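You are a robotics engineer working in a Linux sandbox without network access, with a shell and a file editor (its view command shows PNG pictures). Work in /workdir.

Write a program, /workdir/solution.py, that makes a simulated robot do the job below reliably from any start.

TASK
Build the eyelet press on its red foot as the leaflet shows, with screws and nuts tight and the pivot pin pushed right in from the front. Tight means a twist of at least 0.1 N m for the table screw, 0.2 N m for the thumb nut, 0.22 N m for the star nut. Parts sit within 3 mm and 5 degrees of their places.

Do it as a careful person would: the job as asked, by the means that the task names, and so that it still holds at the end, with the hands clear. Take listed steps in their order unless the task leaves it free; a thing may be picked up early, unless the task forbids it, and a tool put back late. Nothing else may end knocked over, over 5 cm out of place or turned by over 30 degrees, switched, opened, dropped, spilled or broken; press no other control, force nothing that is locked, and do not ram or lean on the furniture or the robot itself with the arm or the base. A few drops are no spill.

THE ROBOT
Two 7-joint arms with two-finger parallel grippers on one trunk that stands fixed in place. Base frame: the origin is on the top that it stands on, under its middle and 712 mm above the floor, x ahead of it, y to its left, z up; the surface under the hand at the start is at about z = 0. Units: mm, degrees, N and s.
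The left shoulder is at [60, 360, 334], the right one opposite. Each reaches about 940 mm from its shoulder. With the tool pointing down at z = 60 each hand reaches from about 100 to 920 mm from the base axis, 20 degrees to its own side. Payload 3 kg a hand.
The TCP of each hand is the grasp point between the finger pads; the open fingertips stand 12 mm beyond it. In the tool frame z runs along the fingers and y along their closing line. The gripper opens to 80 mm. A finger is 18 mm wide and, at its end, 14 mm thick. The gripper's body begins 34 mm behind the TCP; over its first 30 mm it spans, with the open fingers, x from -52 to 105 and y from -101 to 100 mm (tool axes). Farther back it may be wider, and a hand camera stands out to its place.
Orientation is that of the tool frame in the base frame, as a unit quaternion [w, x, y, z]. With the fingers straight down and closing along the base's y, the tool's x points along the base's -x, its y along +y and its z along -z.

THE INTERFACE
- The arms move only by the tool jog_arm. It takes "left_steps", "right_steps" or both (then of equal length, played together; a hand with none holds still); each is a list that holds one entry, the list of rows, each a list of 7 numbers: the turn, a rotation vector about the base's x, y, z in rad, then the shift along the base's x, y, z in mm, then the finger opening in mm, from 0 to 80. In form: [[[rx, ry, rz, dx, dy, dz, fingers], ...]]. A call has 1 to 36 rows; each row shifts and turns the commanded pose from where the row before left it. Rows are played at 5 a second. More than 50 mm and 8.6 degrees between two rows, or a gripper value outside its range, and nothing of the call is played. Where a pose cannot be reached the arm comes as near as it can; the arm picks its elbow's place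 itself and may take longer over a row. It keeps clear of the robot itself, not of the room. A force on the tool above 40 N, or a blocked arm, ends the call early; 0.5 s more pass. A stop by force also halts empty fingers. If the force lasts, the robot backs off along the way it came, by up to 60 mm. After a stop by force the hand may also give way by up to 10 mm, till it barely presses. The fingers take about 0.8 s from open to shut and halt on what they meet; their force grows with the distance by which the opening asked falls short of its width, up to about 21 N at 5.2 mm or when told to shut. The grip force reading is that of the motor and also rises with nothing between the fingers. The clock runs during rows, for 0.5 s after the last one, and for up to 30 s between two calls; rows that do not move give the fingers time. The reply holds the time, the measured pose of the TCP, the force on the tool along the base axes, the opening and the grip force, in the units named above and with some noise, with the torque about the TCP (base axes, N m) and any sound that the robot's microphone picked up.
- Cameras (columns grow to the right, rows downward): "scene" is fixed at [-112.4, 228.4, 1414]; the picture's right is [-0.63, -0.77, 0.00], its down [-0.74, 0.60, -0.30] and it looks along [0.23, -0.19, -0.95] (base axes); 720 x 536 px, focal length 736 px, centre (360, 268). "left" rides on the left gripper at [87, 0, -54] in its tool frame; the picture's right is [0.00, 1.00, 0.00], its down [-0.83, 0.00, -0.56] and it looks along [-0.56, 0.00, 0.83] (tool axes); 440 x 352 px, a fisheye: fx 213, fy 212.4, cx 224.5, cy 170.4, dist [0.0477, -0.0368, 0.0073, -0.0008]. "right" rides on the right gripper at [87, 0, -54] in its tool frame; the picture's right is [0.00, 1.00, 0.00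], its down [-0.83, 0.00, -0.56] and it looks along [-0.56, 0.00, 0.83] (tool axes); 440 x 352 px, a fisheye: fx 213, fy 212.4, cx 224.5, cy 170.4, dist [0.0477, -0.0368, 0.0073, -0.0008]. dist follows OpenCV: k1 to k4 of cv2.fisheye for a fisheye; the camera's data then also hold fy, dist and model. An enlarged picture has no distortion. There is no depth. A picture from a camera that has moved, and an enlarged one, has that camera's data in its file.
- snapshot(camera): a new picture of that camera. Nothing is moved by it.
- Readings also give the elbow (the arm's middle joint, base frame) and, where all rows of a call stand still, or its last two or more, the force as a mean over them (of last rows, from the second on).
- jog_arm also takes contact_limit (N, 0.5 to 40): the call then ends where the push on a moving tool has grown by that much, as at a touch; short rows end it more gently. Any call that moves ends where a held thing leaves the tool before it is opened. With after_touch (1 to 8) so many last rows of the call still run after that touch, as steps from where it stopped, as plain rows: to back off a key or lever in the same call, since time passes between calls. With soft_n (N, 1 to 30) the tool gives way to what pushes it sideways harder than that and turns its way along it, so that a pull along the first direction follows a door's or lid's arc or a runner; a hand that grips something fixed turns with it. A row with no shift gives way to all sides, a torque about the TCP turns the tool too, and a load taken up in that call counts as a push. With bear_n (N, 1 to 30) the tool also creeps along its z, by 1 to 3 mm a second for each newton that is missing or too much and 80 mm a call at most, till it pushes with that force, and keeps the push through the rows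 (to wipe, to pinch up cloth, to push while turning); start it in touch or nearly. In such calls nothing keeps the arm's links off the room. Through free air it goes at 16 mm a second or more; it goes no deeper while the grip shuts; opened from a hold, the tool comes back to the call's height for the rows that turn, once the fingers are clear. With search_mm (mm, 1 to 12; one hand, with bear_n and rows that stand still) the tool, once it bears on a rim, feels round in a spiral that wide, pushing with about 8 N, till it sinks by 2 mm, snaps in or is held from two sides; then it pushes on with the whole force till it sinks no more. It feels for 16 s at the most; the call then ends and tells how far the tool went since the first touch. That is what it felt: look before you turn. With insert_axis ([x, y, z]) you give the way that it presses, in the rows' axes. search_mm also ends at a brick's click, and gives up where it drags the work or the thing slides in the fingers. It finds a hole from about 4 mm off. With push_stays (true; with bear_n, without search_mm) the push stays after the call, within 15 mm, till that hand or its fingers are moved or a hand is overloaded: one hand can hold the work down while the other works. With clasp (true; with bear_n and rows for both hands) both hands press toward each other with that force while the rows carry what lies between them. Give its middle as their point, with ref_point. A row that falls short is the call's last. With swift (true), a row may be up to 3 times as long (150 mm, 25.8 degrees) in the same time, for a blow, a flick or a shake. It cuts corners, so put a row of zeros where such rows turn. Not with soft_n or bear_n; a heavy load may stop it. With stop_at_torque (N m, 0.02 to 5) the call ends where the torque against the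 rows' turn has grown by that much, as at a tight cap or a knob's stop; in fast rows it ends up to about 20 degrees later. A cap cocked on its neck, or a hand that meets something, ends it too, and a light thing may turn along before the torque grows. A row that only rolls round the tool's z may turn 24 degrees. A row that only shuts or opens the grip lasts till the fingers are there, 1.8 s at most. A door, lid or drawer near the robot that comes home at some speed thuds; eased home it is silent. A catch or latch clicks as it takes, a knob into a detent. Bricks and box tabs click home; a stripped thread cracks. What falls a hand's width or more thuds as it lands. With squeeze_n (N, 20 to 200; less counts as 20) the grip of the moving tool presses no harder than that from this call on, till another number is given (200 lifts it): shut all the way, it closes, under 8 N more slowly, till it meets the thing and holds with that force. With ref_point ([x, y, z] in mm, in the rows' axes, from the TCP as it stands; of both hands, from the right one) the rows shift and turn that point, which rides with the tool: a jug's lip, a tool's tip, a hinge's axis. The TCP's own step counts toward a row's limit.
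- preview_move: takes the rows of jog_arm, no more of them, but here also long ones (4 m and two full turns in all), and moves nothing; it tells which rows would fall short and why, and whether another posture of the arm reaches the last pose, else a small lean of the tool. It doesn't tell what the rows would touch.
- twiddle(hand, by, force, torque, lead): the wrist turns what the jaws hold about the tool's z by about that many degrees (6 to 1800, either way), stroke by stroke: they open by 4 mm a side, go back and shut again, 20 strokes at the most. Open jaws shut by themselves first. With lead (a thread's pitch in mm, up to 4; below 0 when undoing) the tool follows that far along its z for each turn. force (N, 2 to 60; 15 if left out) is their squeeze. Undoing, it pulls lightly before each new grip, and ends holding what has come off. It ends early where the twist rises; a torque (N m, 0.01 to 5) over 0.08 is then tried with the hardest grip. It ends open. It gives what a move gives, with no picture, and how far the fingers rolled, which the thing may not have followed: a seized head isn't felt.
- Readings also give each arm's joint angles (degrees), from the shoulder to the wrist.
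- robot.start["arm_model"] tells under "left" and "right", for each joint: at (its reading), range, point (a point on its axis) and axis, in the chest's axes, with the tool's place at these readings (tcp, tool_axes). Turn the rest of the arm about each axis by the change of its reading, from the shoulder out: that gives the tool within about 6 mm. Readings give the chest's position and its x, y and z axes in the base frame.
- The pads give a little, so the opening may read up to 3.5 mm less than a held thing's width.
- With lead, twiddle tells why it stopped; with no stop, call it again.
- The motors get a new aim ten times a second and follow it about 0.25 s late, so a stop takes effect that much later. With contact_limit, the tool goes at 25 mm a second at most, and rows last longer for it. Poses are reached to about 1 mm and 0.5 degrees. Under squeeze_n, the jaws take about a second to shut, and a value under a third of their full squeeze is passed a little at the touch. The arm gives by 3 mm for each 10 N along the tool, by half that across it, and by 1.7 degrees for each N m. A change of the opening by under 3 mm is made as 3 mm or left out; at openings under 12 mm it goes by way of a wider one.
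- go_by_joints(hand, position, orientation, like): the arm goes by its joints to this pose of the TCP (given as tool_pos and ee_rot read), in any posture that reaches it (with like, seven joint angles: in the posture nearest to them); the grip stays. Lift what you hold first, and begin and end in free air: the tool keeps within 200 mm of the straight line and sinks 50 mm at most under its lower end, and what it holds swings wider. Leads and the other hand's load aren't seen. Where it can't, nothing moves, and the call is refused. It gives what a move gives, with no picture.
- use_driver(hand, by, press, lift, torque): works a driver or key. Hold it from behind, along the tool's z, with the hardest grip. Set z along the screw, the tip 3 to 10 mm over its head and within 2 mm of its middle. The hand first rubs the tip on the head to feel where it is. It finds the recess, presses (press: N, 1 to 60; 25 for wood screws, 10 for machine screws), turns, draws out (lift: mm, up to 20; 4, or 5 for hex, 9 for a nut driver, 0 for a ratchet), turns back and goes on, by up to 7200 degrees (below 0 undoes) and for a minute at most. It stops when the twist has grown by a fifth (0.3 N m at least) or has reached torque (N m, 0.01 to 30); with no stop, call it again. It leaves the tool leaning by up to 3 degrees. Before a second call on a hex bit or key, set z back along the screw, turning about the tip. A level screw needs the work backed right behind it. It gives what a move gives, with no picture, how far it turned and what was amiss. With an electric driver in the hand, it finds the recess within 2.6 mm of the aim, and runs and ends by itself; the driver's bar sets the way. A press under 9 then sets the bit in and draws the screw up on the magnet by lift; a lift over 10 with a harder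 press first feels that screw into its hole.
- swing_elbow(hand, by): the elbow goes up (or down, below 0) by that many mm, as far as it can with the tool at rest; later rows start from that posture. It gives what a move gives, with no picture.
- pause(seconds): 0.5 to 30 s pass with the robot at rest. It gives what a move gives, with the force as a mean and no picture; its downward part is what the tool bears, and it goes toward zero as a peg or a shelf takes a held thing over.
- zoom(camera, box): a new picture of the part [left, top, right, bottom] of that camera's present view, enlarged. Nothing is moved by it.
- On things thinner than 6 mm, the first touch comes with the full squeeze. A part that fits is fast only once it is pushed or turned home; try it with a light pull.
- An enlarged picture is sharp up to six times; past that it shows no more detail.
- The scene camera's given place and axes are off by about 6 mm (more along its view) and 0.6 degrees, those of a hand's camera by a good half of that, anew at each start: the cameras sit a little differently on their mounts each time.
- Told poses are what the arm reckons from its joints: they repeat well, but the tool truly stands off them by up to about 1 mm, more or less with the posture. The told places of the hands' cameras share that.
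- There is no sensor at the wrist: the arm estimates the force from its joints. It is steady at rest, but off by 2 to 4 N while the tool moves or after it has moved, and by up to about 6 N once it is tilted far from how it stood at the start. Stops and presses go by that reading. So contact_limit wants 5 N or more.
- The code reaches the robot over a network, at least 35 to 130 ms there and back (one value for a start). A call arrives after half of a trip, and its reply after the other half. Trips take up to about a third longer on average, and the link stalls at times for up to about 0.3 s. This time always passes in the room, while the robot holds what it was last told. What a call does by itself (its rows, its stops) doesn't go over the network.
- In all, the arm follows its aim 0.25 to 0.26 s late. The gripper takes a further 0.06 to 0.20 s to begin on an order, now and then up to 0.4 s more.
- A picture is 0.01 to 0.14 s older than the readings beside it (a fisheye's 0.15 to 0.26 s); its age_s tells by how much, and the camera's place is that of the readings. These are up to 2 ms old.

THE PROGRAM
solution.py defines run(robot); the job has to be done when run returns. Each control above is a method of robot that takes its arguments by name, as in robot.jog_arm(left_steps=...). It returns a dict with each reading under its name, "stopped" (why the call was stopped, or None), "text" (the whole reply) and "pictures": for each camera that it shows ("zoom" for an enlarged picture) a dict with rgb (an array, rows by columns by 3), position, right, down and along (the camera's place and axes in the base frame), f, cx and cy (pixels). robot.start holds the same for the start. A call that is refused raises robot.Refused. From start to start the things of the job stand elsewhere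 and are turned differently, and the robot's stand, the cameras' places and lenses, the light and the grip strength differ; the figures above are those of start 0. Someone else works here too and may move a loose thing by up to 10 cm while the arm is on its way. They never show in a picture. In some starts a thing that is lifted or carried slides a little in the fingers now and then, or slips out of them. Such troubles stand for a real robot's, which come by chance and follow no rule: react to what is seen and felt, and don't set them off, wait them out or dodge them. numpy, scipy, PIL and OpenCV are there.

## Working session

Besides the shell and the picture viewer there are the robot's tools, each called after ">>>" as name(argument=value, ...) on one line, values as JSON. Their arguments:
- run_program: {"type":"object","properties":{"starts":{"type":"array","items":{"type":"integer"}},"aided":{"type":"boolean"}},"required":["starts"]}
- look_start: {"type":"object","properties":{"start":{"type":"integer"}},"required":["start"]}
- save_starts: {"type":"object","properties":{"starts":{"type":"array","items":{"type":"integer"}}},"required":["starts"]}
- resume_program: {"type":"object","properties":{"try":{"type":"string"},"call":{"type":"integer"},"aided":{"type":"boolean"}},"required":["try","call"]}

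Start 0 reads:
clock: 0.0
left_tool_pos: [607.3, 185.1, 308.5]
left_ee_rot: [0.0, 0.0, 1.0, 0.0]
left_ft_force: [0.0, 0.0, 0.0]
left_ft_torque: [0.0, 0.0, 0.0]
left_width: 79.9
left_grip_force: 0.1
left_joint angles: [13.5, 5.8, 4.4, 114.8, -0.5, 59.4, 18.1]
left_elbow: [169.0, 327.1, 640.1]
right_tool_pos: [569.2, -372.2, 341.4]
right_ee_rot: [0.0, -0.001, 1.0, 0.0]
right_ft_force: [0.0, 0.0, 0.0]
right_ft_torque: [0.0, 0.0, 0.0]
right_width: 79.9
right_grip_force: 0.0
right_joint angles: [-2.1, -6.9, 0.7, 125.1, 0.1, 61.7, -1.6]
right_elbow: [103.9, -361.0, 657.8]
chest position: [-0.1, -0.1, 333.9]
chest axes: [[1.0, 0.0, 0.0], [0.0, 1.0, 0.0], [0.0, 0.0, 1.0]]
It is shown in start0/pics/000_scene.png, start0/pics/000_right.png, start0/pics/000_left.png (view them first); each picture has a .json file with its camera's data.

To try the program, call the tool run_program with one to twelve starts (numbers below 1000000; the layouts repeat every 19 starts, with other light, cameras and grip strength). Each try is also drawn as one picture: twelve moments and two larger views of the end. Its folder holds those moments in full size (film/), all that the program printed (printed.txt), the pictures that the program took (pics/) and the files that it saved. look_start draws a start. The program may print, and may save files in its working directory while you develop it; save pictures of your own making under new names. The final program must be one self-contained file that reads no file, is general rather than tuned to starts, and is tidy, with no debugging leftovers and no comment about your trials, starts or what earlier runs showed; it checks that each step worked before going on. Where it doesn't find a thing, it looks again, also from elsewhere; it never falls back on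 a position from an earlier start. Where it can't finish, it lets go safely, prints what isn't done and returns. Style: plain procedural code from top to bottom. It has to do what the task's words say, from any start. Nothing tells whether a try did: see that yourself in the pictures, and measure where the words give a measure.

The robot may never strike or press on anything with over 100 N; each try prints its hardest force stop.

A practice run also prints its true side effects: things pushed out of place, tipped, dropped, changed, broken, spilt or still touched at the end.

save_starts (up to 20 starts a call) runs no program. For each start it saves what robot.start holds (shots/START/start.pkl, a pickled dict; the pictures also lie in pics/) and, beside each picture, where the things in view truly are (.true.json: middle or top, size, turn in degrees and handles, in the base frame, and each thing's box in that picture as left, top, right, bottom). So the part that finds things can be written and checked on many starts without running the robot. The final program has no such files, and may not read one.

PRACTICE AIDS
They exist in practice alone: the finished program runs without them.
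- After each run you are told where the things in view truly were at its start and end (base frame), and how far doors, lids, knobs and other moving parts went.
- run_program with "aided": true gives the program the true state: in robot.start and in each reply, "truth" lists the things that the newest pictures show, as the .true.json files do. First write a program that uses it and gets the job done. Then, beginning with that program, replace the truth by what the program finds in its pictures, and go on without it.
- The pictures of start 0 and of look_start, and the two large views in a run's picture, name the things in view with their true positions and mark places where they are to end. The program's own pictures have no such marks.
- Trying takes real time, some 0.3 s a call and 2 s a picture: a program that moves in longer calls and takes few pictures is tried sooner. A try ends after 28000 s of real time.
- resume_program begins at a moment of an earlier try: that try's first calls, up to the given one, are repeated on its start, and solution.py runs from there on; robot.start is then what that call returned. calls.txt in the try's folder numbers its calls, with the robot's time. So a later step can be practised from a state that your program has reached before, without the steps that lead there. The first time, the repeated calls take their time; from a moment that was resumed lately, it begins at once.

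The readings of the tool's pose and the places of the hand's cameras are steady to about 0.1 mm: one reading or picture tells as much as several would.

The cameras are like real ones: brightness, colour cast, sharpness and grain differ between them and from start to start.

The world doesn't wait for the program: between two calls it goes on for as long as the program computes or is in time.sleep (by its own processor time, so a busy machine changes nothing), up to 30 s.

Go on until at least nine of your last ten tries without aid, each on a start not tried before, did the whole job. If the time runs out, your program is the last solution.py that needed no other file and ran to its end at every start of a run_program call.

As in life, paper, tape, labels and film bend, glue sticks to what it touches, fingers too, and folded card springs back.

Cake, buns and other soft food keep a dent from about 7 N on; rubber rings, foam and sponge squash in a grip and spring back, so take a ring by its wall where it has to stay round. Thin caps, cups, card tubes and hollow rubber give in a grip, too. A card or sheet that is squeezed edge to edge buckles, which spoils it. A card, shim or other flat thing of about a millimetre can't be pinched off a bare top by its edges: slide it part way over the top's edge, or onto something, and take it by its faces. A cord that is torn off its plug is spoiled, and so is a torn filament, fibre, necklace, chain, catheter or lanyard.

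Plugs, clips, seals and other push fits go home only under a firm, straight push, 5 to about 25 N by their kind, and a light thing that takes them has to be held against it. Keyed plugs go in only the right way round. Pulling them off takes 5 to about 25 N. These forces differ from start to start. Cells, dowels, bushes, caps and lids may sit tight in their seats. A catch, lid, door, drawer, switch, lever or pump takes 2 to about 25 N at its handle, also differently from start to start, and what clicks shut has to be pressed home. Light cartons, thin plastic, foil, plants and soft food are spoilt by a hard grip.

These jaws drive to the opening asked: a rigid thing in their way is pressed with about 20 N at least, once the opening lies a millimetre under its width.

```bash
cd /workdir; ls -laR . | head -60; cat start0/pics/*.json
```

```text
.:
total 16
drwxr-xr-x  4 agent agent 4096 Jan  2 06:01 .
drwxr-xr-x 22 root  root  4096 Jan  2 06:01 ..
drwxr-xr-x  2 agent agent 4096 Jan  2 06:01 pics
drwxr-xr-x  3 agent agent 4096 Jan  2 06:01 start0

./pics:
total 8
drwxr-xr-x 2 agent agent 4096 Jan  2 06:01 .
drwxr-xr-x 4 agent agent 4096 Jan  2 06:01 ..

./start0:
total 12
drwxr-xr-x 3 agent agent 4096 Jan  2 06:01 .
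drwxr-xr-x 4 agent agent 4096 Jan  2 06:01 ..
drwxr-xr-x 2 agent agent 4096 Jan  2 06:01 pics

./start0/pics:
total 1184
drwxr-xr-x 2 agent agent   4096 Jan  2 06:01 .
drwxr-xr-x 3 agent agent   4096 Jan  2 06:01 ..
-rw-r--r-- 1 agent agent    269 Jan  1  1970 000_left.json
-rw-r--r-- 1 agent agent 237265 Jan  1  1970 000_left.png
-rw-r--r-- 1 agent agent    270 Jan  1  1970 000_right.json
-rw-r--r-- 1 agent agent 227264 Jan  1  1970 000_right.png
-rw-r--r-- 1 agent agent    197 Jan  1  1970 000_scene.json
-rw-r--r-- 1 agent agent 721067 Jan  1  1970 000_scene.png
{"position": [519.8, 185.2, 362.9], "right": [0.001, 1.0, -0.0002], "down": [0.8271, -0.0007, 0.5621], "along": [0.5621, -0.0007, -0.8271], "f": 213.0, "cx": 224.5, "cy": 170.4, "fy": 212.4, "dist": [0.0477, -0.0368, 0.0073, -0.0008], "model": "fisheye", "age_s": 0.23}{"position": [483.3, -372.5, 394.6], "right": [-0.001, 1.0, -0.0006], "down": [0.8272, 0.0012, 0.5619], "along": [0.5619, 0.0001, -0.8272], "f": 213.0, "cx": 224.5, "cy": 170.4, "fy": 212.4, "dist": [0.0477, -0.0368, 0.0073, -0.0008], "model": "fisheye", "age_s": 0.221}{"position": [-112.4, 228.4, 1414.0], "right": [-0.633, -0.7741, 0.0], "down": [-0.7391, 0.6043, -0.2976], "along": [0.2303, -0.1884, -0.9547], "f": 736.3, "cx": 360.0, "cy": 268.0, "age_s": 0.031}
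```

View /workdir/start0/pics/000_scene.png

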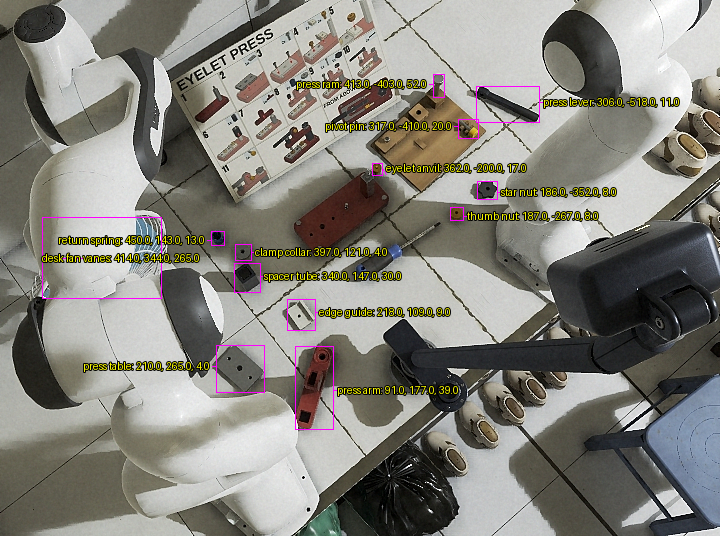

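View /workdir/start0/pics/000_right.png

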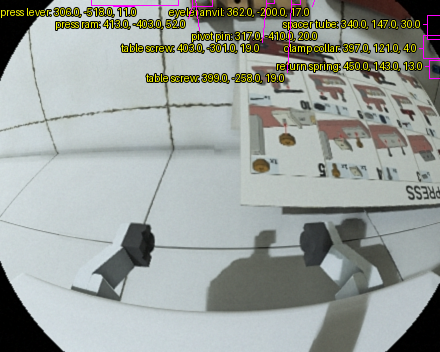

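View /workdir/start0/pics/000_left.png

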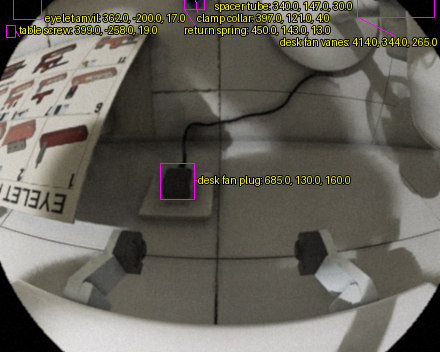

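>>> save_starts(starts=[0,1,2,3,4,5,6,7,8,9,10,11,12,13,14,15,16,17,18])

```text
shots/0: start.pkl, pics/000_scene.true.json, pics/000_right.true.json, pics/000_left.true.json
shots/1: start.pkl, pics/000_scene.true.json, pics/000_right.true.json, pics/000_left.true.json
shots/2: start.pkl, pics/000_scene.true.json, pics/000_right.true.json, pics/000_left.true.json
shots/3: start.pkl, pics/000_scene.true.json, pics/000_right.true.json, pics/000_left.true.json
shots/4: start.pkl, pics/000_scene.true.json, pics/000_right.true.json, pics/000_left.true.json
shots/5: start.pkl, pics/000_scene.true.json, pics/000_right.true.json, pics/000_left.true.json
shots/6: start.pkl, pics/000_scene.true.json, pics/000_right.true.json, pics/000_left.true.json
shots/7: start.pkl, pics/000_scene.true.json, pics/000_right.true.json, pics/000_left.true.json
shots/8: start.pkl, pics/000_scene.true.json, pics/000_right.true.json, pics/000_left.true.json
shots/9: start.pkl, pics/000_scene.true.json, pics/000_right.true.json, pics/000_left.true.json
shots/10: start.pkl, pics/000_scene.true.json, pics/000_right.true.json, pics/000_left.true.json
shots/11: start.pkl, pics/000_scene.true.json, pics/000_right.true.json, pics/000_left.true.json
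shots/12: start.pkl, pics/000_scene.true.json, pics/000_right.true.json, pics/000_left.true.json
shots/13: start.pkl, pics/000_scene.true.json, pics/000_right.true.json, pics/000_left.true.json
shots/14: start.pkl, pics/000_scene.true.json, pics/000_right.true.json, pics/000_left.true.json
shots/15: start.pkl, pics/000_scene.true.json, pics/000_right.true.json, pics/000_left.true.json
shots/16: start.pkl, pics/000_scene.true.json, pics/000_right.true.json, pics/000_left.true.json
shots/17: start.pkl, pics/000_scene.true.json, pics/000_right.true.json, pics/000_left.true.json
shots/18: start.pkl, pics/000_scene.true.json, pics/000_right.true.json, pics/000_left.true.json
```

```bash
cd /workdir; nproc; free -g; python3 -c "
import sys,numpy,scipy,cv2,PIL;print(sys.version,numpy.__version__,scipy.__version__,cv2.__version__,PIL.__version__)"; pip list 2>/dev/null; which gcc g++ cc
```

```text
2
               total        used        free      shared  buff/cache   available
Mem:               3           0           3           0           0           3
Swap:              0           0           0
3.13.15 (main, Aug  5 2026, 12:25:43) [GCC 15.3.0] 2.3.5 1.16.1 4.12.0 12.3.0which: no gcc in (/usr/local/sbin:/usr/local/bin:/usr/sbin:/usr/bin:/sbin:/bin)
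which: no g++ in (/usr/local/sbin:/usr/local/bin:/usr/sbin:/usr/bin:/sbin:/bin)
which: no cc in (/usr/local/sbin:/usr/local/bin:/usr/sbin:/usr/bin:/sbin:/bin)
```

```bash
cd /workdir; ls -la shots/0 shots/0/pics; python3 -c "
import json
d=json.load(open('shots/0/pics/000_scene.true.json'))
print(type(d))
for x in (d if isinstance(d,list) else d.items()): print(x)
"; python3 -c "
import pickle
d=pickle.load(open('shots/0/start.pkl','rb'))
for k,v in d.items():
    if k=='pictures':
        for c,p in v.items(): print(c,{a:(b.shape if a=='rgb' else b) for a,b in p.items()})
    else: print(k,repr(v))
"
```

```text
shots/0:
total 2056
drwxr-xr-x  3 agent agent    4096 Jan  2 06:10 .
drwxr-xr-x 21 agent agent    4096 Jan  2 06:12 ..
drwxr-xr-x  2 agent agent    4096 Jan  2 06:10 pics
-rw-r--r--  1 agent agent 2091849 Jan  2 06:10 start.pkl

shots/0/pics:
total 1180
drwxr-xr-x 2 agent agent   4096 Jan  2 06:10 .
drwxr-xr-x 3 agent agent   4096 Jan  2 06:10 ..
-rw-r--r-- 1 agent agent    269 Jan  1  1970 000_left.json
-rw-r--r-- 1 agent agent 236925 Jan  1  1970 000_left.png
-rw-r--r-- 1 agent agent   2449 Jan  1  1970 000_left.true.json
-rw-r--r-- 1 agent agent    270 Jan  1  1970 000_right.json
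-rw-r--r-- 1 agent agent 222302 Jan  1  1970 000_right.png
-rw-r--r-- 1 agent agent   2501 Jan  1  1970 000_right.true.json
-rw-r--r-- 1 agent agent    197 Jan  1  1970 000_scene.json
-rw-r--r-- 1 agent agent 710560 Jan  1  1970 000_scene.png
-rw-r--r-- 1 agent agent   2631 Jan  1  1970 000_scene.true.json
<class 'dict'>
('time_s', 0.0)
('things', [{'name': 'press table', 'centre': [210.0, 265.0, 4.0], 'size': [80.0, 54.0, 8.0], 'yaw': 10.0, 'tilt': 0, 'foot_top_z': [0.0, 8.0], 'box': [216, 345, 264, 392]}, {'name': 'eyelet anvil', 'centre': [362.0, -200.0, 17.0], 'size': [20.0, 20.0, 34.0], 'yaw': 131.0, 'tilt': 0, 'foot_top_z': [0.0, 34.0], 'box': [372, 163, 382, 175]}, {'name': 'edge guide', 'centre': [218.0, 109.0, 9.0], 'size': [36.0, 48.0, 18.0], 'yaw': 87.0, 'tilt': 0, 'foot_top_z': [0.0, 18.0], 'box': [287, 299, 315, 330]}, {'name': 'spacer tube', 'centre': [340.0, 147.0, 30.0], 'size': [32.0, 32.0, 60.0], 'yaw': 178.0, 'tilt': 0, 'foot_top_z': [0.0, 60.0], 'box': [234, 263, 260, 292]}, {'name': 'press arm', 'centre': [91.0, 177.0, 39.0], 'size': [156.0, 34.0, 78.0], 'yaw': 126.0, 'tilt': 0, 'foot_top_z': [0.0, 78.0], 'box': [295, 346, 333, 429]}, {'name': 'clamp collar', 'centre': [397.0, 121.0, 4.0], 'size': [32.0, 32.0, 8.0], 'yaw': -113.0, 'tilt': 0, 'foot_top_z': [0.0, 8.0], 'box': [235, 244, 251, 260]}, {'name': 'return spring', 'centre': [450.0, 143.0, 13.0], 'size': [23.0, 23.0, 26.0], 'yaw': 111.0, 'tilt': 0, 'foot_top_z': [0.0, 26.0], 'box': [211, 231, 224, 245]}, {'name': 'press ram', 'centre': [413.0, -403.0, 52.0], 'size': [22.0, 22.0, 88.0], 'yaw': -84.0, 'tilt': 0, 'foot_top_z': [8.0, 96.0], 'box': [433, 74, 444, 97]}, {'name': 'press lever', 'centre': [306.0, -518.0, 11.0], 'size': [142.0, 18.0, 24.0], 'yaw': 23.0, 'tilt': 1, 'foot_top_z': [-3.0,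 25.0], 'box': [476, 86, 539, 122]}, {'name': 'pivot pin', 'centre': [317.0, -410.0, 20.0], 'size': [19.0, 19.0, 48.0], 'yaw': -84.0, 'tilt': 90, 'foot_top_z': [9.0, 31.0], 'box': [458, 119, 478, 138]}, {'name': 'table screw', 'centre': [399.0, -258.0, 19.0], 'size': [11.0, 11.0, 22.0], 'yaw': -84.0, 'tilt': 0, 'foot_top_z': [8.0, 30.0]}, {'name': 'table screw', 'centre': [403.0, -301.0, 19.0], 'size': [11.0, 11.0, 22.0], 'yaw': -84.0, 'tilt': 0, 'foot_top_z': [8.0, 30.0]}, {'name': 'thumb nut', 'centre': [187.0, -267.0, 8.0], 'size': [26.0, 26.0, 16.0], 'yaw': -87.0, 'tilt': 0, 'foot_top_z': [0.0, 16.0], 'box': [450, 207, 463, 220]}, {'name': 'star nut', 'centre': [186.0, -352.0, 8.0], 'size': [37.0, 37.0, 16.0], 'yaw': -65.0, 'tilt': 0, 'foot_top_z': [0.0, 16.0], 'box': [477, 181, 497, 199]}, {'name': 'desk fan plug', 'centre': [685.0, 130.0, 160.0], 'size': [36.0, 40.0, 43.0], 'yaw': -90.0, 'tilt': 90, 'foot_top_z': [140.0, 180.0]}, {'name': 'desk fan vanes', 'centre': [414.0, 344.0, 265.0], 'moves': 'turns', 'axis': [0.98, 0.17, 0.0], 'pivot': [440.0, 348.0, 265.0], 'now': 0.0, 'shut_open': [0.0, 180.0], 'box': [42, 217, 161, 298]}])
stopped None
text 'clock: 0.0\nleft_tool_pos: [607.3, 185.1, 308.5]\nleft_ee_rot: [0.0, 0.0, 1.0, 0.0]\nleft_ft_force: [0.0, 0.0, 0.0]\nleft_ft_torque: [0.0, 0.0, 0.0]\nleft_width: 79.9\nleft_grip_force: 0.1\nleft_joint angles: [13.5, 5.8, 4.4, 114.8, -0.5, 59.4, 18.1]\nleft_elbow: [169.0, 327.1, 640.1]\nright_tool_pos: [569.2, -372.2, 341.4]\nright_ee_rot: [0.0, -0.001, 1.0, 0.0]\nright_ft_force: [0.0, 0.0, 0.0]\nright_ft_torque: [0.0, 0.0, 0.0]\nright_width: 79.9\nright_grip_force: 0.0\nright_joint angles: [-2.1, -6.9, 0.7, 125.1, 0.1, 61.7, -1.6]\nright_elbow: [103.9, -361.0, 657.8]\nchest position: [-0.1, -0.1, 333.9]\nchest axes: [[1.0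, 0.0, 0.0], [0.0, 1.0, 0.0], [0.0, 0.0, 1.0]]'
clock 0.0
left_tool_pos [607.3, 185.1, 308.5]
left_ee_rot [0.0, 0.0, 1.0, 0.0]
left_ft_force [0.0, 0.0, 0.0]
left_ft_torque [0.0, 0.0, 0.0]
left_width 79.9
left_grip_force 0.1
left_joint angles [13.5, 5.8, 4.4, 114.8, -0.5, 59.4, 18.1]
left_elbow [169.0, 327.1, 640.1]
right_tool_pos [569.2, -372.2, 341.4]
right_ee_rot [0.0, -0.001, 1.0, 0.0]
right_ft_force [0.0, 0.0, 0.0]
right_ft_torque [0.0, 0.0, 0.0]
right_width 79.9
right_grip_force 0.0
right_joint angles [-2.1, -6.9, 0.7, 125.1, 0.1, 61.7, -1.6]
right_elbow [103.9, -361.0, 657.8]
chest position [-0.1, -0.1, 333.9]
chest axes [[1.0, 0.0, 0.0], [0.0, 1.0, 0.0], [0.0, 0.0, 1.0]]
scene {'position': array([-112.4,  228.4, 1414. ]), 'right': array([-0.633 , -0.7741,  0.    ]), 'down': array([-0.7391,  0.6043, -0.2976]), 'along': array([ 0.2303, -0.1884, -0.9547]), 'f': 736.3, 'cx': 360.0, 'cy': 268.0, 'age_s': 0.031, 'rgb': (536, 720, 3)}
right {'position': array([ 483.3, -372.5,  394.6]), 'right': array([-1.e-03,  1.e+00, -6.e-04]), 'down': array([0.8272, 0.0012, 0.5619]), 'along': array([ 5.619e-01,  1.000e-04, -8.272e-01]), 'f': 213.0, 'cx': 224.5, 'cy': 170.4, 'fy': 212.4, 'dist': array([ 0.0477, -0.0368,  0.0073, -0.0008]), 'model': 'fisheye', 'age_s': 0.221, 'rgb': (352, 440, 3)}
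left {'position': array([519.8, 185.2, 362.9]), 'right': array([ 1.e-03,  1.e+00, -2.e-04]), 'down': array([ 8.271e-01, -7.000e-04,  5.621e-01]), 'along': array([ 5.621e-01, -7.000e-04, -8.271e-01]), 'f': 213.0, 'cx': 224.5, 'cy': 170.4, 'fy': 212.4, 'dist': array([ 0.0477, -0.0368,  0.0073, -0.0008]), 'model': 'fisheye', 'age_s': 0.23, 'rgb': (352, 440, 3)}
arm_model {'left': {'at': [13.51, 5.83, 4.35, 114.8, -0.52, 59.36, 18.12], 'range': [[-164.0, 164.0], [-99.0, 99.0], [-164.0, 164.0], [6.0, 174.0], [-164.0, 164.0], [-33.0, 179.0], [-209.0, 119.0]], 'point': [[60.0, 360.0, 0.0], [60.0, 360.0, 0.0], [91.2, 352.5, 314.4], [169.3, 327.3, 306.0], [523.6, 212.3, 181.5], [523.6, 212.3, 181.5], [607.3, 184.9, 74.6]], 'axis': [[0.0, 0.0, -1.0], [0.2336, 0.9723, 0.0], [-0.0988, 0.0237, -0.9948], [0.3064, 0.9519, -0.0077], [-0.8181, 0.2674, 0.5092], [0.3108, 0.9505, 0.0001], [-0.0005, 0.0001, 1.0]], 'slides': [False, False, False, False, False, False, False], 'tcp': [607.4, 184.9, -25.4], 'tool_axes': [[-1.0, -0.0002, -0.0005], [-0.0002, 1.0, -0.0001], [0.0005, -0.0001, -1.0]]}, 'right': {'at': [-2.15, -6.89, 0.74, 125.15, 0.07, 61.75, -1.57], 'range': [[-164.0, 164.0], [-99.0, 99.0], [-164.0, 164.0], [6.0, 174.0], [-164.0, 164.0], [-33.0, 179.0], [-209.0, 119.0]], 'point': [[60.0, -360.0, 0.0], [60.0, -360.0, 0.0], [22.1, -358.6, 313.8], [104.0, -360.6, 323.7], [481.2, -370.1, 214.5], [481.2, -370.1, 214.5], [569.1, -372.3, 107.5]], 'axis': [[0.0, 0.0, 1.0], [0.0375, 0.9993, 0.0], [-0.1199, 0.0045, 0.9928], [0.0247, 0.9997, -0.0016], [0.8806, -0.0225, -0.4734], [0.0252, 0.9997, -0.0005], [-0.0001, -0.0005, -1.0]], 'slides': [False, False, False, False, False, False, False], 'tcp': [569.1, -372.4, 7.5], 'tool_axes': [[-1.0, -0.0022, 0.0001], [-0.0022, 1.0, -0.0005], [-0.0001,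 -0.0005, -1.0]]}}
```

View /workdir/shots/0/pics/000_scene.png

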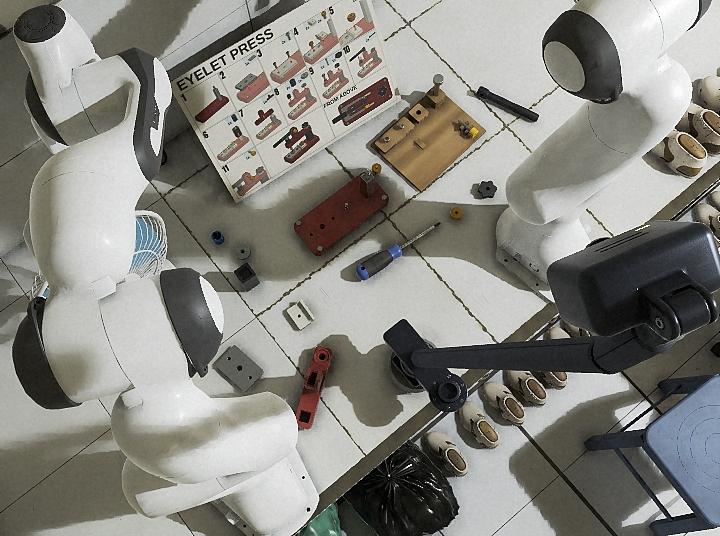

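```bash
cd /workdir; cat > solution.py <<'EOF'
import numpy as np, pickle
def run(robot):
    boxes=[[165,0,405,205],[170,60,290,150],[230,30,350,120],[290,0,410,90],[190,110,310,205],[250,80,370,170],[300,40,420,130],
    [365,70,495,195],[285,155,405,260],[345,200,465,290],[195,215,315,305],[205,310,345,435],[440,70,560,160],[430,160,530,235]]
    for b in boxes:
        r=robot.zoom(camera='scene',box=b)
        p=r['pictures']['zoom']
        print(b,p['rgb'].shape,{k:v for k,v in p.items() if k!='rgb'})
    print(r['text'])
    print(r.keys())
    print(r.get('truth'))
    print(robot.start.get('truth'))
    print(dir(robot))
EOF
```

```text
(no output)
```

>>> run_program(starts=[0], aided=true)

```text
start 0: the program ran to its end; ended at 1 s after 14 calls; force stops 0; side effects: none; picture: runs/002_start0/film.png
truly, at the start (base frame, mm): press table middle [210.0, 265.0, 4.0], turned 10.0 degrees; eyelet anvil middle [362.0, -200.0, 17.0], turned 131.0 degrees; edge guide middle [218.0, 109.0, 9.0], turned 87.0 degrees; spacer tube middle [340.0, 147.0, 30.0], turned 178.0 degrees; press arm middle [91.0, 177.0, 39.0], turned 126.0 degrees; clamp collar middle [397.0, 121.0, 4.0], turned -113.0 degrees; return spring middle [450.0, 143.0, 13.0], turned 111.0 degrees; press ram middle [413.0, -403.0, 52.0], turned -84.0 degrees; press lever middle [306.0, -518.0, 11.0], turned 23.0 degrees; pivot pin middle [317.0, -410.0, 20.0], turned -84.0 degrees; table screw middle [399.0, -258.0, 19.0], turned -84.0 degrees; table screw middle [403.0, -301.0, 19.0], turned -84.0 degrees; thumb nut middle [187.0, -267.0, 8.0], turned -87.0 degrees; star nut middle [186.0, -352.0, 8.0], turned -65.0 degrees; desk fan plug middle [685.0, 130.0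, 160.0], turned -90.0 degrees; desk fan vanes middle [414.0, 344.0, 265.0], turned to 0.0 degrees (shut 0.0, open 180.0)
truly, at the end (base frame, mm): press table middle [210.0, 265.0, 4.0], turned 10.0 degrees; eyelet anvil middle [362.0, -200.0, 17.0], turned 131.0 degrees; edge guide middle [218.0, 109.0, 9.0], turned 87.0 degrees; spacer tube middle [340.0, 147.0, 30.0], turned 178.0 degrees; press arm middle [91.0, 177.0, 39.0], turned 126.0 degrees; clamp collar middle [397.0, 121.0, 4.0], turned -113.0 degrees; return spring middle [450.0, 143.0, 13.0], turned 111.0 degrees; press ram middle [413.0, -403.0, 52.0], turned -84.0 degrees; press lever middle [306.0, -518.0, 11.0], turned 23.0 degrees; pivot pin middle [317.0, -410.0, 20.0], turned -84.0 degrees; table screw middle [399.0, -258.0, 19.0], turned -84.0 degrees; table screw middle [403.0, -301.0, 19.0], turned -84.0 degrees; thumb nut middle [187.0, -267.0, 8.0], turned -87.0 degrees; star nut middle [186.0, -352.0, 8.0], turned -65.0 degrees; desk fan plug middle [685.0, 130.0, 160.0], turned -90.0 degrees; desk fan vanes middle [414.0, 344.0, 265.0], turned to 0.0 degrees (shut 0.0, open 180.0)
truly, parts that move: desk fan vanes turns from 0 (shut) to 180 (open) degrees: 0 at the start, 0 to 0 on the way, 0 at the end
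], 'yaw': 131.0, 'tilt': 0, 'foot_top_z': [0.0, 34.0]}, {'name': 'edge guide', 'centre': [218.0, 109.0, 9.0], 'size': [36.0, 48.0, 18.0], 'yaw': 87.0, 'tilt': 0, 'foot_top_z': [0.0, 18.0]}, {'name': 'spacer tube', 'centre': [340.0, 147.0, 30.0], 'size': [32.0, 32.0, 60.0], 'yaw': 178.0, 'tilt': 0, 'foot_top_z': [0.0, 60.0]}, {'name': 'press arm', 'centre': [91.0, 177.0, 39.0], 'size': [156.0, 34.0, 78.0], 'yaw': 126.0, 'tilt': 0, 'foot_top_z': [0.0, 78.0]}, {'name': 'clamp collar', 'centre': [397.0, 121.0, 4.0], 'size': [32.0, 32.0, 8.0], 'yaw': -113.0, 'tilt': 0, 'foot_top_z': [0.0, 8.0]}, {'name': 'return spring', 'centre': [450.0, 143.0, 13.0], 'size': [23.0, 23.0, 26.0], 'yaw': 111.0, 'tilt': 0, 'foot_top_z': [0.0, 26.0]}, {'name': 'press ram', 'centre': [413.0, -403.0, 52.0], 'size': [22.0, 22.0, 88.0], 'yaw': -84.0, 'tilt': 0, 'foot_top_z': [8.0, 96.0]}, {'name': 'press lever', 'centre': [306.0, -518.0, 11.0], 'size': [142.0, 18.0, 24.0], 'yaw': 23.0, 'tilt': 1, 'foot_top_z': [-3.0, 25.0]}, {'name': 'pivot pin', 'centre': [317.0, -410.0, 20.0], 'size': [19.0, 19.0, 48.0], 'yaw': -84.0, 'tilt': 90, 'foot_top_z': [9.0, 31.0]}, {'name': 'table screw', 'centre': [399.0, -258.0, 19.0], 'size': [11.0, 11.0, 22.0], 'yaw': -84.0, 'tilt': 0, 'foot_top_z': [8.0, 30.0]}, {'name': 'table screw', 'centre': [403.0, -301.0, 19.0], 'size': [11.0, 11.0, 22.0], 'yaw': -84.0, 'tilt': 0, 'foot_top_z': [8.0, 30.0]}, {'name': 'thumb nut', 'centre': [187.0, -267.0, 8.0], 'size': [26.0, 26.0, 16.0], 'yaw': -87.0, 'tilt': 0, 'foot_top_z': [0.0, 16.0]}, {'name': 'star nut', 'centre': [186.0, -352.0, 8.0], 'size': [37.0, 37.0, 16.0], 'yaw': -65.0, 'tilt': 0, 'foot_top_z': [0.0, 16.0]}, {'name': 'desk fan plug', 'centre': [685.0, 130.0, 160.0], 'size': [36.0, 40.0, 43.0], 'yaw': -90.0, 'tilt':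 90, 'foot_top_z': [140.0, 180.0]}, {'name': 'desk fan vanes', 'centre': [414.0, 344.0, 265.0], 'moves': 'turns', 'axis': [0.98, 0.17, 0.0], 'pivot': [440.0, 348.0, 265.0], 'now': 0.0, 'shut_open': [0.0, 180.0]}]
['Refused', '__class__', '__copy__', '__deepcopy__', '__delattr__', '__dict__', '__dir__', '__doc__', '__eq__', '__firstlineno__', '__format__', '__ge__', '__getattr__', '__getattribute__', '__getstate__', '__gt__', '__hash__', '__init__', '__init_subclass__', '__le__', '__lt__', '__module__', '__ne__', '__new__', '__reduce__', '__reduce_ex__', '__repr__', '__setattr__', '__sizeof__', '__static_attributes__', '__str__', '__subclasshook__', '__weakref__', '_answer', '_n', 'start']
```

```bash
cd /workdir; ls -R runs/002_start0 | head -80; head -c 6000 runs/002_start0/printed.txt; cat runs/002_start0/calls.txt
```

```text
runs/002_start0:
calls.txt
film
film.png
pics
printed.txt
solution.py

runs/002_start0/film:
00_0s.png
01_0s.png
02_0s.png
03_0s.png
04_0s.png
05_0s.png
06_1s.png
07_1s.png
08_1s.png
09_1s.png
10_1s.png
11_1s.png

runs/002_start0/pics:
000_left.json
000_left.png
000_right.json
000_right.png
000_scene.json
000_scene.png
001_zoom.json
001_zoom.png
002_zoom.json
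002_zoom.png
003_zoom.json
003_zoom.png
004_zoom.json
004_zoom.png
005_zoom.json
005_zoom.png
006_zoom.json
006_zoom.png
007_zoom.json
007_zoom.png
008_zoom.json
008_zoom.png
009_zoom.json
009_zoom.png
010_zoom.json
010_zoom.png
011_zoom.json
011_zoom.png
012_zoom.json
012_zoom.png
013_zoom.json
013_zoom.png
014_zoom.json
014_zoom.png
[165, 0, 405, 205] (536, 720, 3) {'position': array([-112.4,  228.4, 1414. ]), 'right': array([-0.633 , -0.7741,  0.    ]), 'down': array([-0.7391,  0.6043, -0.2976]), 'along': array([ 0.2303, -0.1884, -0.9547]), 'f': 1925.2, 'cx': 556.1, 'cy': 700.7, 'age_s': 0.035}
[170, 60, 290, 150] (536, 720, 3) {'position': array([-112.4,  228.4, 1414. ]), 'right': array([-0.633 , -0.7741,  0.    ]), 'down': array([-0.7391,  0.6043, -0.2976]), 'along': array([ 0.2303, -0.1884, -0.9547]), 'f': 4385.2, 'cx': 1134.2, 'cy': 1238.8, 'age_s': 0.025}
[230, 30, 350, 120] (536, 720, 3) {'position': array([-112.4,  228.4, 1414. ]), 'right': array([-0.633 , -0.7741,  0.    ]), 'down': array([-0.7391,  0.6043, -0.2976]), 'along': array([ 0.2303, -0.1884, -0.9547]), 'f': 4385.2, 'cx': 776.9, 'cy': 1417.4, 'age_s': 0.025}
[290, 0, 410, 90] (536, 720, 3) {'position': array([-112.4,  228.4, 1414. ]), 'right': array([-0.633 , -0.7741,  0.    ]), 'down': array([-0.7391,  0.6043, -0.2976]), 'along': array([ 0.2303, -0.1884, -0.9547]), 'f': 4385.2, 'cx': 419.6, 'cy': 1596.1, 'age_s': 0.048}
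[190, 110, 310, 205] (536, 720, 3) {'position': array([-112.4,  228.4, 1414. ]), 'right': array([-0.633 , -0.7741,  0.    ]), 'down': array([-0.7391,  0.6043, -0.2976]), 'along': array([ 0.2303, -0.1884, -0.9547]), 'f': 4154.4, 'cx': 980.6, 'cy': 891.5, 'age_s': 0.039}
[250, 80, 370, 170] (536, 720, 3) {'position': array([-112.4,  228.4, 1414. ]), 'right': array([-0.633 , -0.7741,  0.    ]), 'down': array([-0.7391,  0.6043, -0.2976]), 'along': array([ 0.2303, -0.1884, -0.9547]), 'f': 4385.2, 'cx': 657.8, 'cy': 1119.6, 'age_s': 0.052}
[300, 40, 420, 130] (536, 720, 3) {'position': array([-112.4,  228.4, 1414. ]), 'right': array([-0.633 , -0.7741,  0.    ]), 'down': array([-0.7391,  0.6043, -0.2976]), 'along': array([ 0.2303, -0.1884, -0.9547]), 'f': 4385.2, 'cx': 360.0, 'cy': 1357.9, 'age_s': 0.052}
[365, 70, 495, 195] (536, 720, 3) {'position': array([-112.4,  228.4, 1414. ]), 'right': array([-0.633 , -0.7741,  0.    ]), 'down': array([-0.7391,  0.6043, -0.2976]), 'along': array([ 0.2303, -0.1884, -0.9547]), 'f': 3157.4, 'cx': 59.8, 'cy': 849.0, 'age_s': 0.042}
[285, 155, 405, 260] (536, 720, 3) {'position': array([-112.4,  228.4, 1414. ]), 'right': array([-0.633 , -0.7741,  0.    ]), 'down': array([-0.7391,  0.6043, -0.2976]), 'along': array([ 0.2303, -0.1884, -0.9547]), 'f': 3758.8, 'cx': 436.6, 'cy': 576.8, 'age_s': 0.042}
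[345, 200, 465, 290] (536, 720, 3) {'position': array([-112.4,  228.4, 1414. ]), 'right': array([-0.633 , -0.7741,  0.    ]), 'down': array([-0.7391,  0.6043, -0.2976]), 'along': array([ 0.2303, -0.1884, -0.9547]), 'f': 4385.2, 'cx': 92.0, 'cy': 405.0, 'age_s': 0.023}
[195, 215, 315, 305] (536, 720, 3) {'position': array([-112.4,  228.4, 1414. ]), 'right': array([-0.633 , -0.7741,  0.    ]), 'down': array([-0.7391,  0.6043, -0.2976]), 'along': array([ 0.2303, -0.1884, -0.9547]), 'f': 4385.2, 'cx': 985.3, 'cy': 315.6, 'age_s': 0.046}
[205, 310, 345, 435] (536, 720, 3) {'position': array([-112.4,  228.4, 1414. ]), 'right': array([-0.633 , -0.7741,  0.    ]), 'down': array([-0.7391,  0.6043, -0.2976]), 'along': array([ 0.2303, -0.1884, -0.9547]), 'f': 3157.4, 'cx': 724.5, 'cy': -180.1, 'age_s': 0.036}
[440, 70, 560, 160] (536, 720, 3) {'position': array([-112.4,  228.4, 1414. ]), 'right': array([-0.633 , -0.7741,  0.    ]), 'down': array([-0.7391,  0.6043, -0.2976]), 'along': array([ 0.2303, -0.1884, -0.9547]), 'f': 4385.2, 'cx': -473.8, 'cy': 1179.2, 'age_s': 0.036}
[430, 160, 530, 235] (536, 720, 3) {'position': array([-112.4,  228.4, 1414. ]), 'right': array([-0.633 , -0.7741,  0.    ]), 'down': array([-0.7391,  0.6043, -0.2976]), 'along': array([ 0.2303, -0.1884, -0.9547]), 'f': 5262.3, 'cx': -497.6, 'cy': 771.8, 'age_s': 0.05}
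7.15 times; it has an f, cx and cy of its own
dict_keys(['stopped', 'text', '7.15 times; it has an f, cx and cy of its own', 'truth', 'pictures'])
[{'name': 'press table', 'centre': [210.0, 265.0, 4.0], 'size': [80.0, 54.0, 8.0], 'yaw': 10.0, 'tilt': 0, 'foot_top_z': [0.0, 8.0]}, {'name': 'eyelet anvil', 'centre': [362.0, -200.0, 17.0], 'size': [20.0, 20.0, 34.0], 'yaw': 131.0, 'tilt': 0, 'foot_top_z': [0.0, 34.0]}, {'name': 'edge guide', 'centre': [218.0, 109.0, 9.0], 'size': [36.0, 48.0, 18.0], 'yaw': 87.0, 'tilt': 0, 'foot_top_z': [0.0, 18.0]}, {'name': 'spacer tube', 'centre': [340.0, 147.0, 30.0], 'size': [32.0, 32.0, 60.0], 'yaw': 178.0, 'tilt': 0, 'foot_top_z': [0.0, 60.0]}, {'name': 'press arm', 'centre': [91.0, 177.0, 39.0], 'size': [156.0, 34.0, 78.0], 'yaw': 126.0, 'tilt': 0, 'foot_top_z': [0.0, 78.0]}, {'name': 'clamp collar', 'centre': [397.0, 121.0, 4.0], 'size': [32.0, 32.0, 8.0], 'yaw': -113.0, 'tilt': 0, 'foot_top_z': [0.0, 8.0]}, {'name': 'return spring', 'centre': [450.0, 143.0, 13.0], 'size': [23.0, 23.0, 26.0], 'yaw': 111.0, 'tilt': 0, 'foot_top_z': [0.0, 26.0]}, {'name': 'press ram', 'centre': [413.0, -403.0, 52.0], 'size': [22.0, 22.0, 88.0], 'yaw': -84.0, 'tilt': 0, 'foot_top_z': [8.0, 96.0]}, {'name': 'press lever', 'centre': [306.0, -518.0, 11.0], 'size': [142.0, 18.0, 24.0], 'yaw': 23.0, 'tilt': 1, 'foot_top_z': [-3.0, 25.0]}, {'name': 'pivot pin', 'centre': [317.0, -410.0, 20.0], 'size': [19.0, 19.0, 48.0], 'yaw': -84.0, 'tilt': 90, 'foot_top_z': [9.0, 31.0]}, {'name': 'table screw', 'centre': [399.0, -258.0, 19.0], 'size': [11.0, 11.0, 22.0], 'yaw': -84.0, 'tilt': 0, 'foot_top_z': [8.0, 30.0]}, {'name': 'table screw', 'centre': [403.0, -301.0, 19.0], 'size': [11.0, 11.0, 22.0], 'yaw': -84.0, 'tilt': 0, 'foot_top_z': [8.0, 30.0]}, {'name': 'thumb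 nut', 'centre': [187.0, -267.0, 8.0], 'size': [26.0, 26.0, 16.0], 'yaw': -87.0, 'tilt': 0, 'foot_top_z': [0.0, 16.0]}, {'name': 'star nut', 'centre': [186.0, -352.0, 8.0], 'size': [37.0, 37.0, 16.0], 'yaw': -65.0, 'tilt': 0, 'foot_top_z': [0.0, 16.0]}, {'name': 'desk fan plug', 'centre': [685.0, 130.0, 160.0], 'size': [36.0, 40.0, 43.0], 'yaw': -90.0, 'tilt': 90, 'foot_top_z': [140.0, 180.0]}, {'name': 'desk fan van1 0.1 s zoom
2 0.2 s zoom
3 0.3 s zoom
4 0.3 s zoom
5 0.4 s zoom
6 0.5 s zoom
7 0.6 s zoom
8 0.7 s zoom
9 0.8 s zoom
10 0.9 s zoom
11 1.0 s zoom
12 1.1 s zoom
13 1.2 s zoom
14 1.2 s zoom
```

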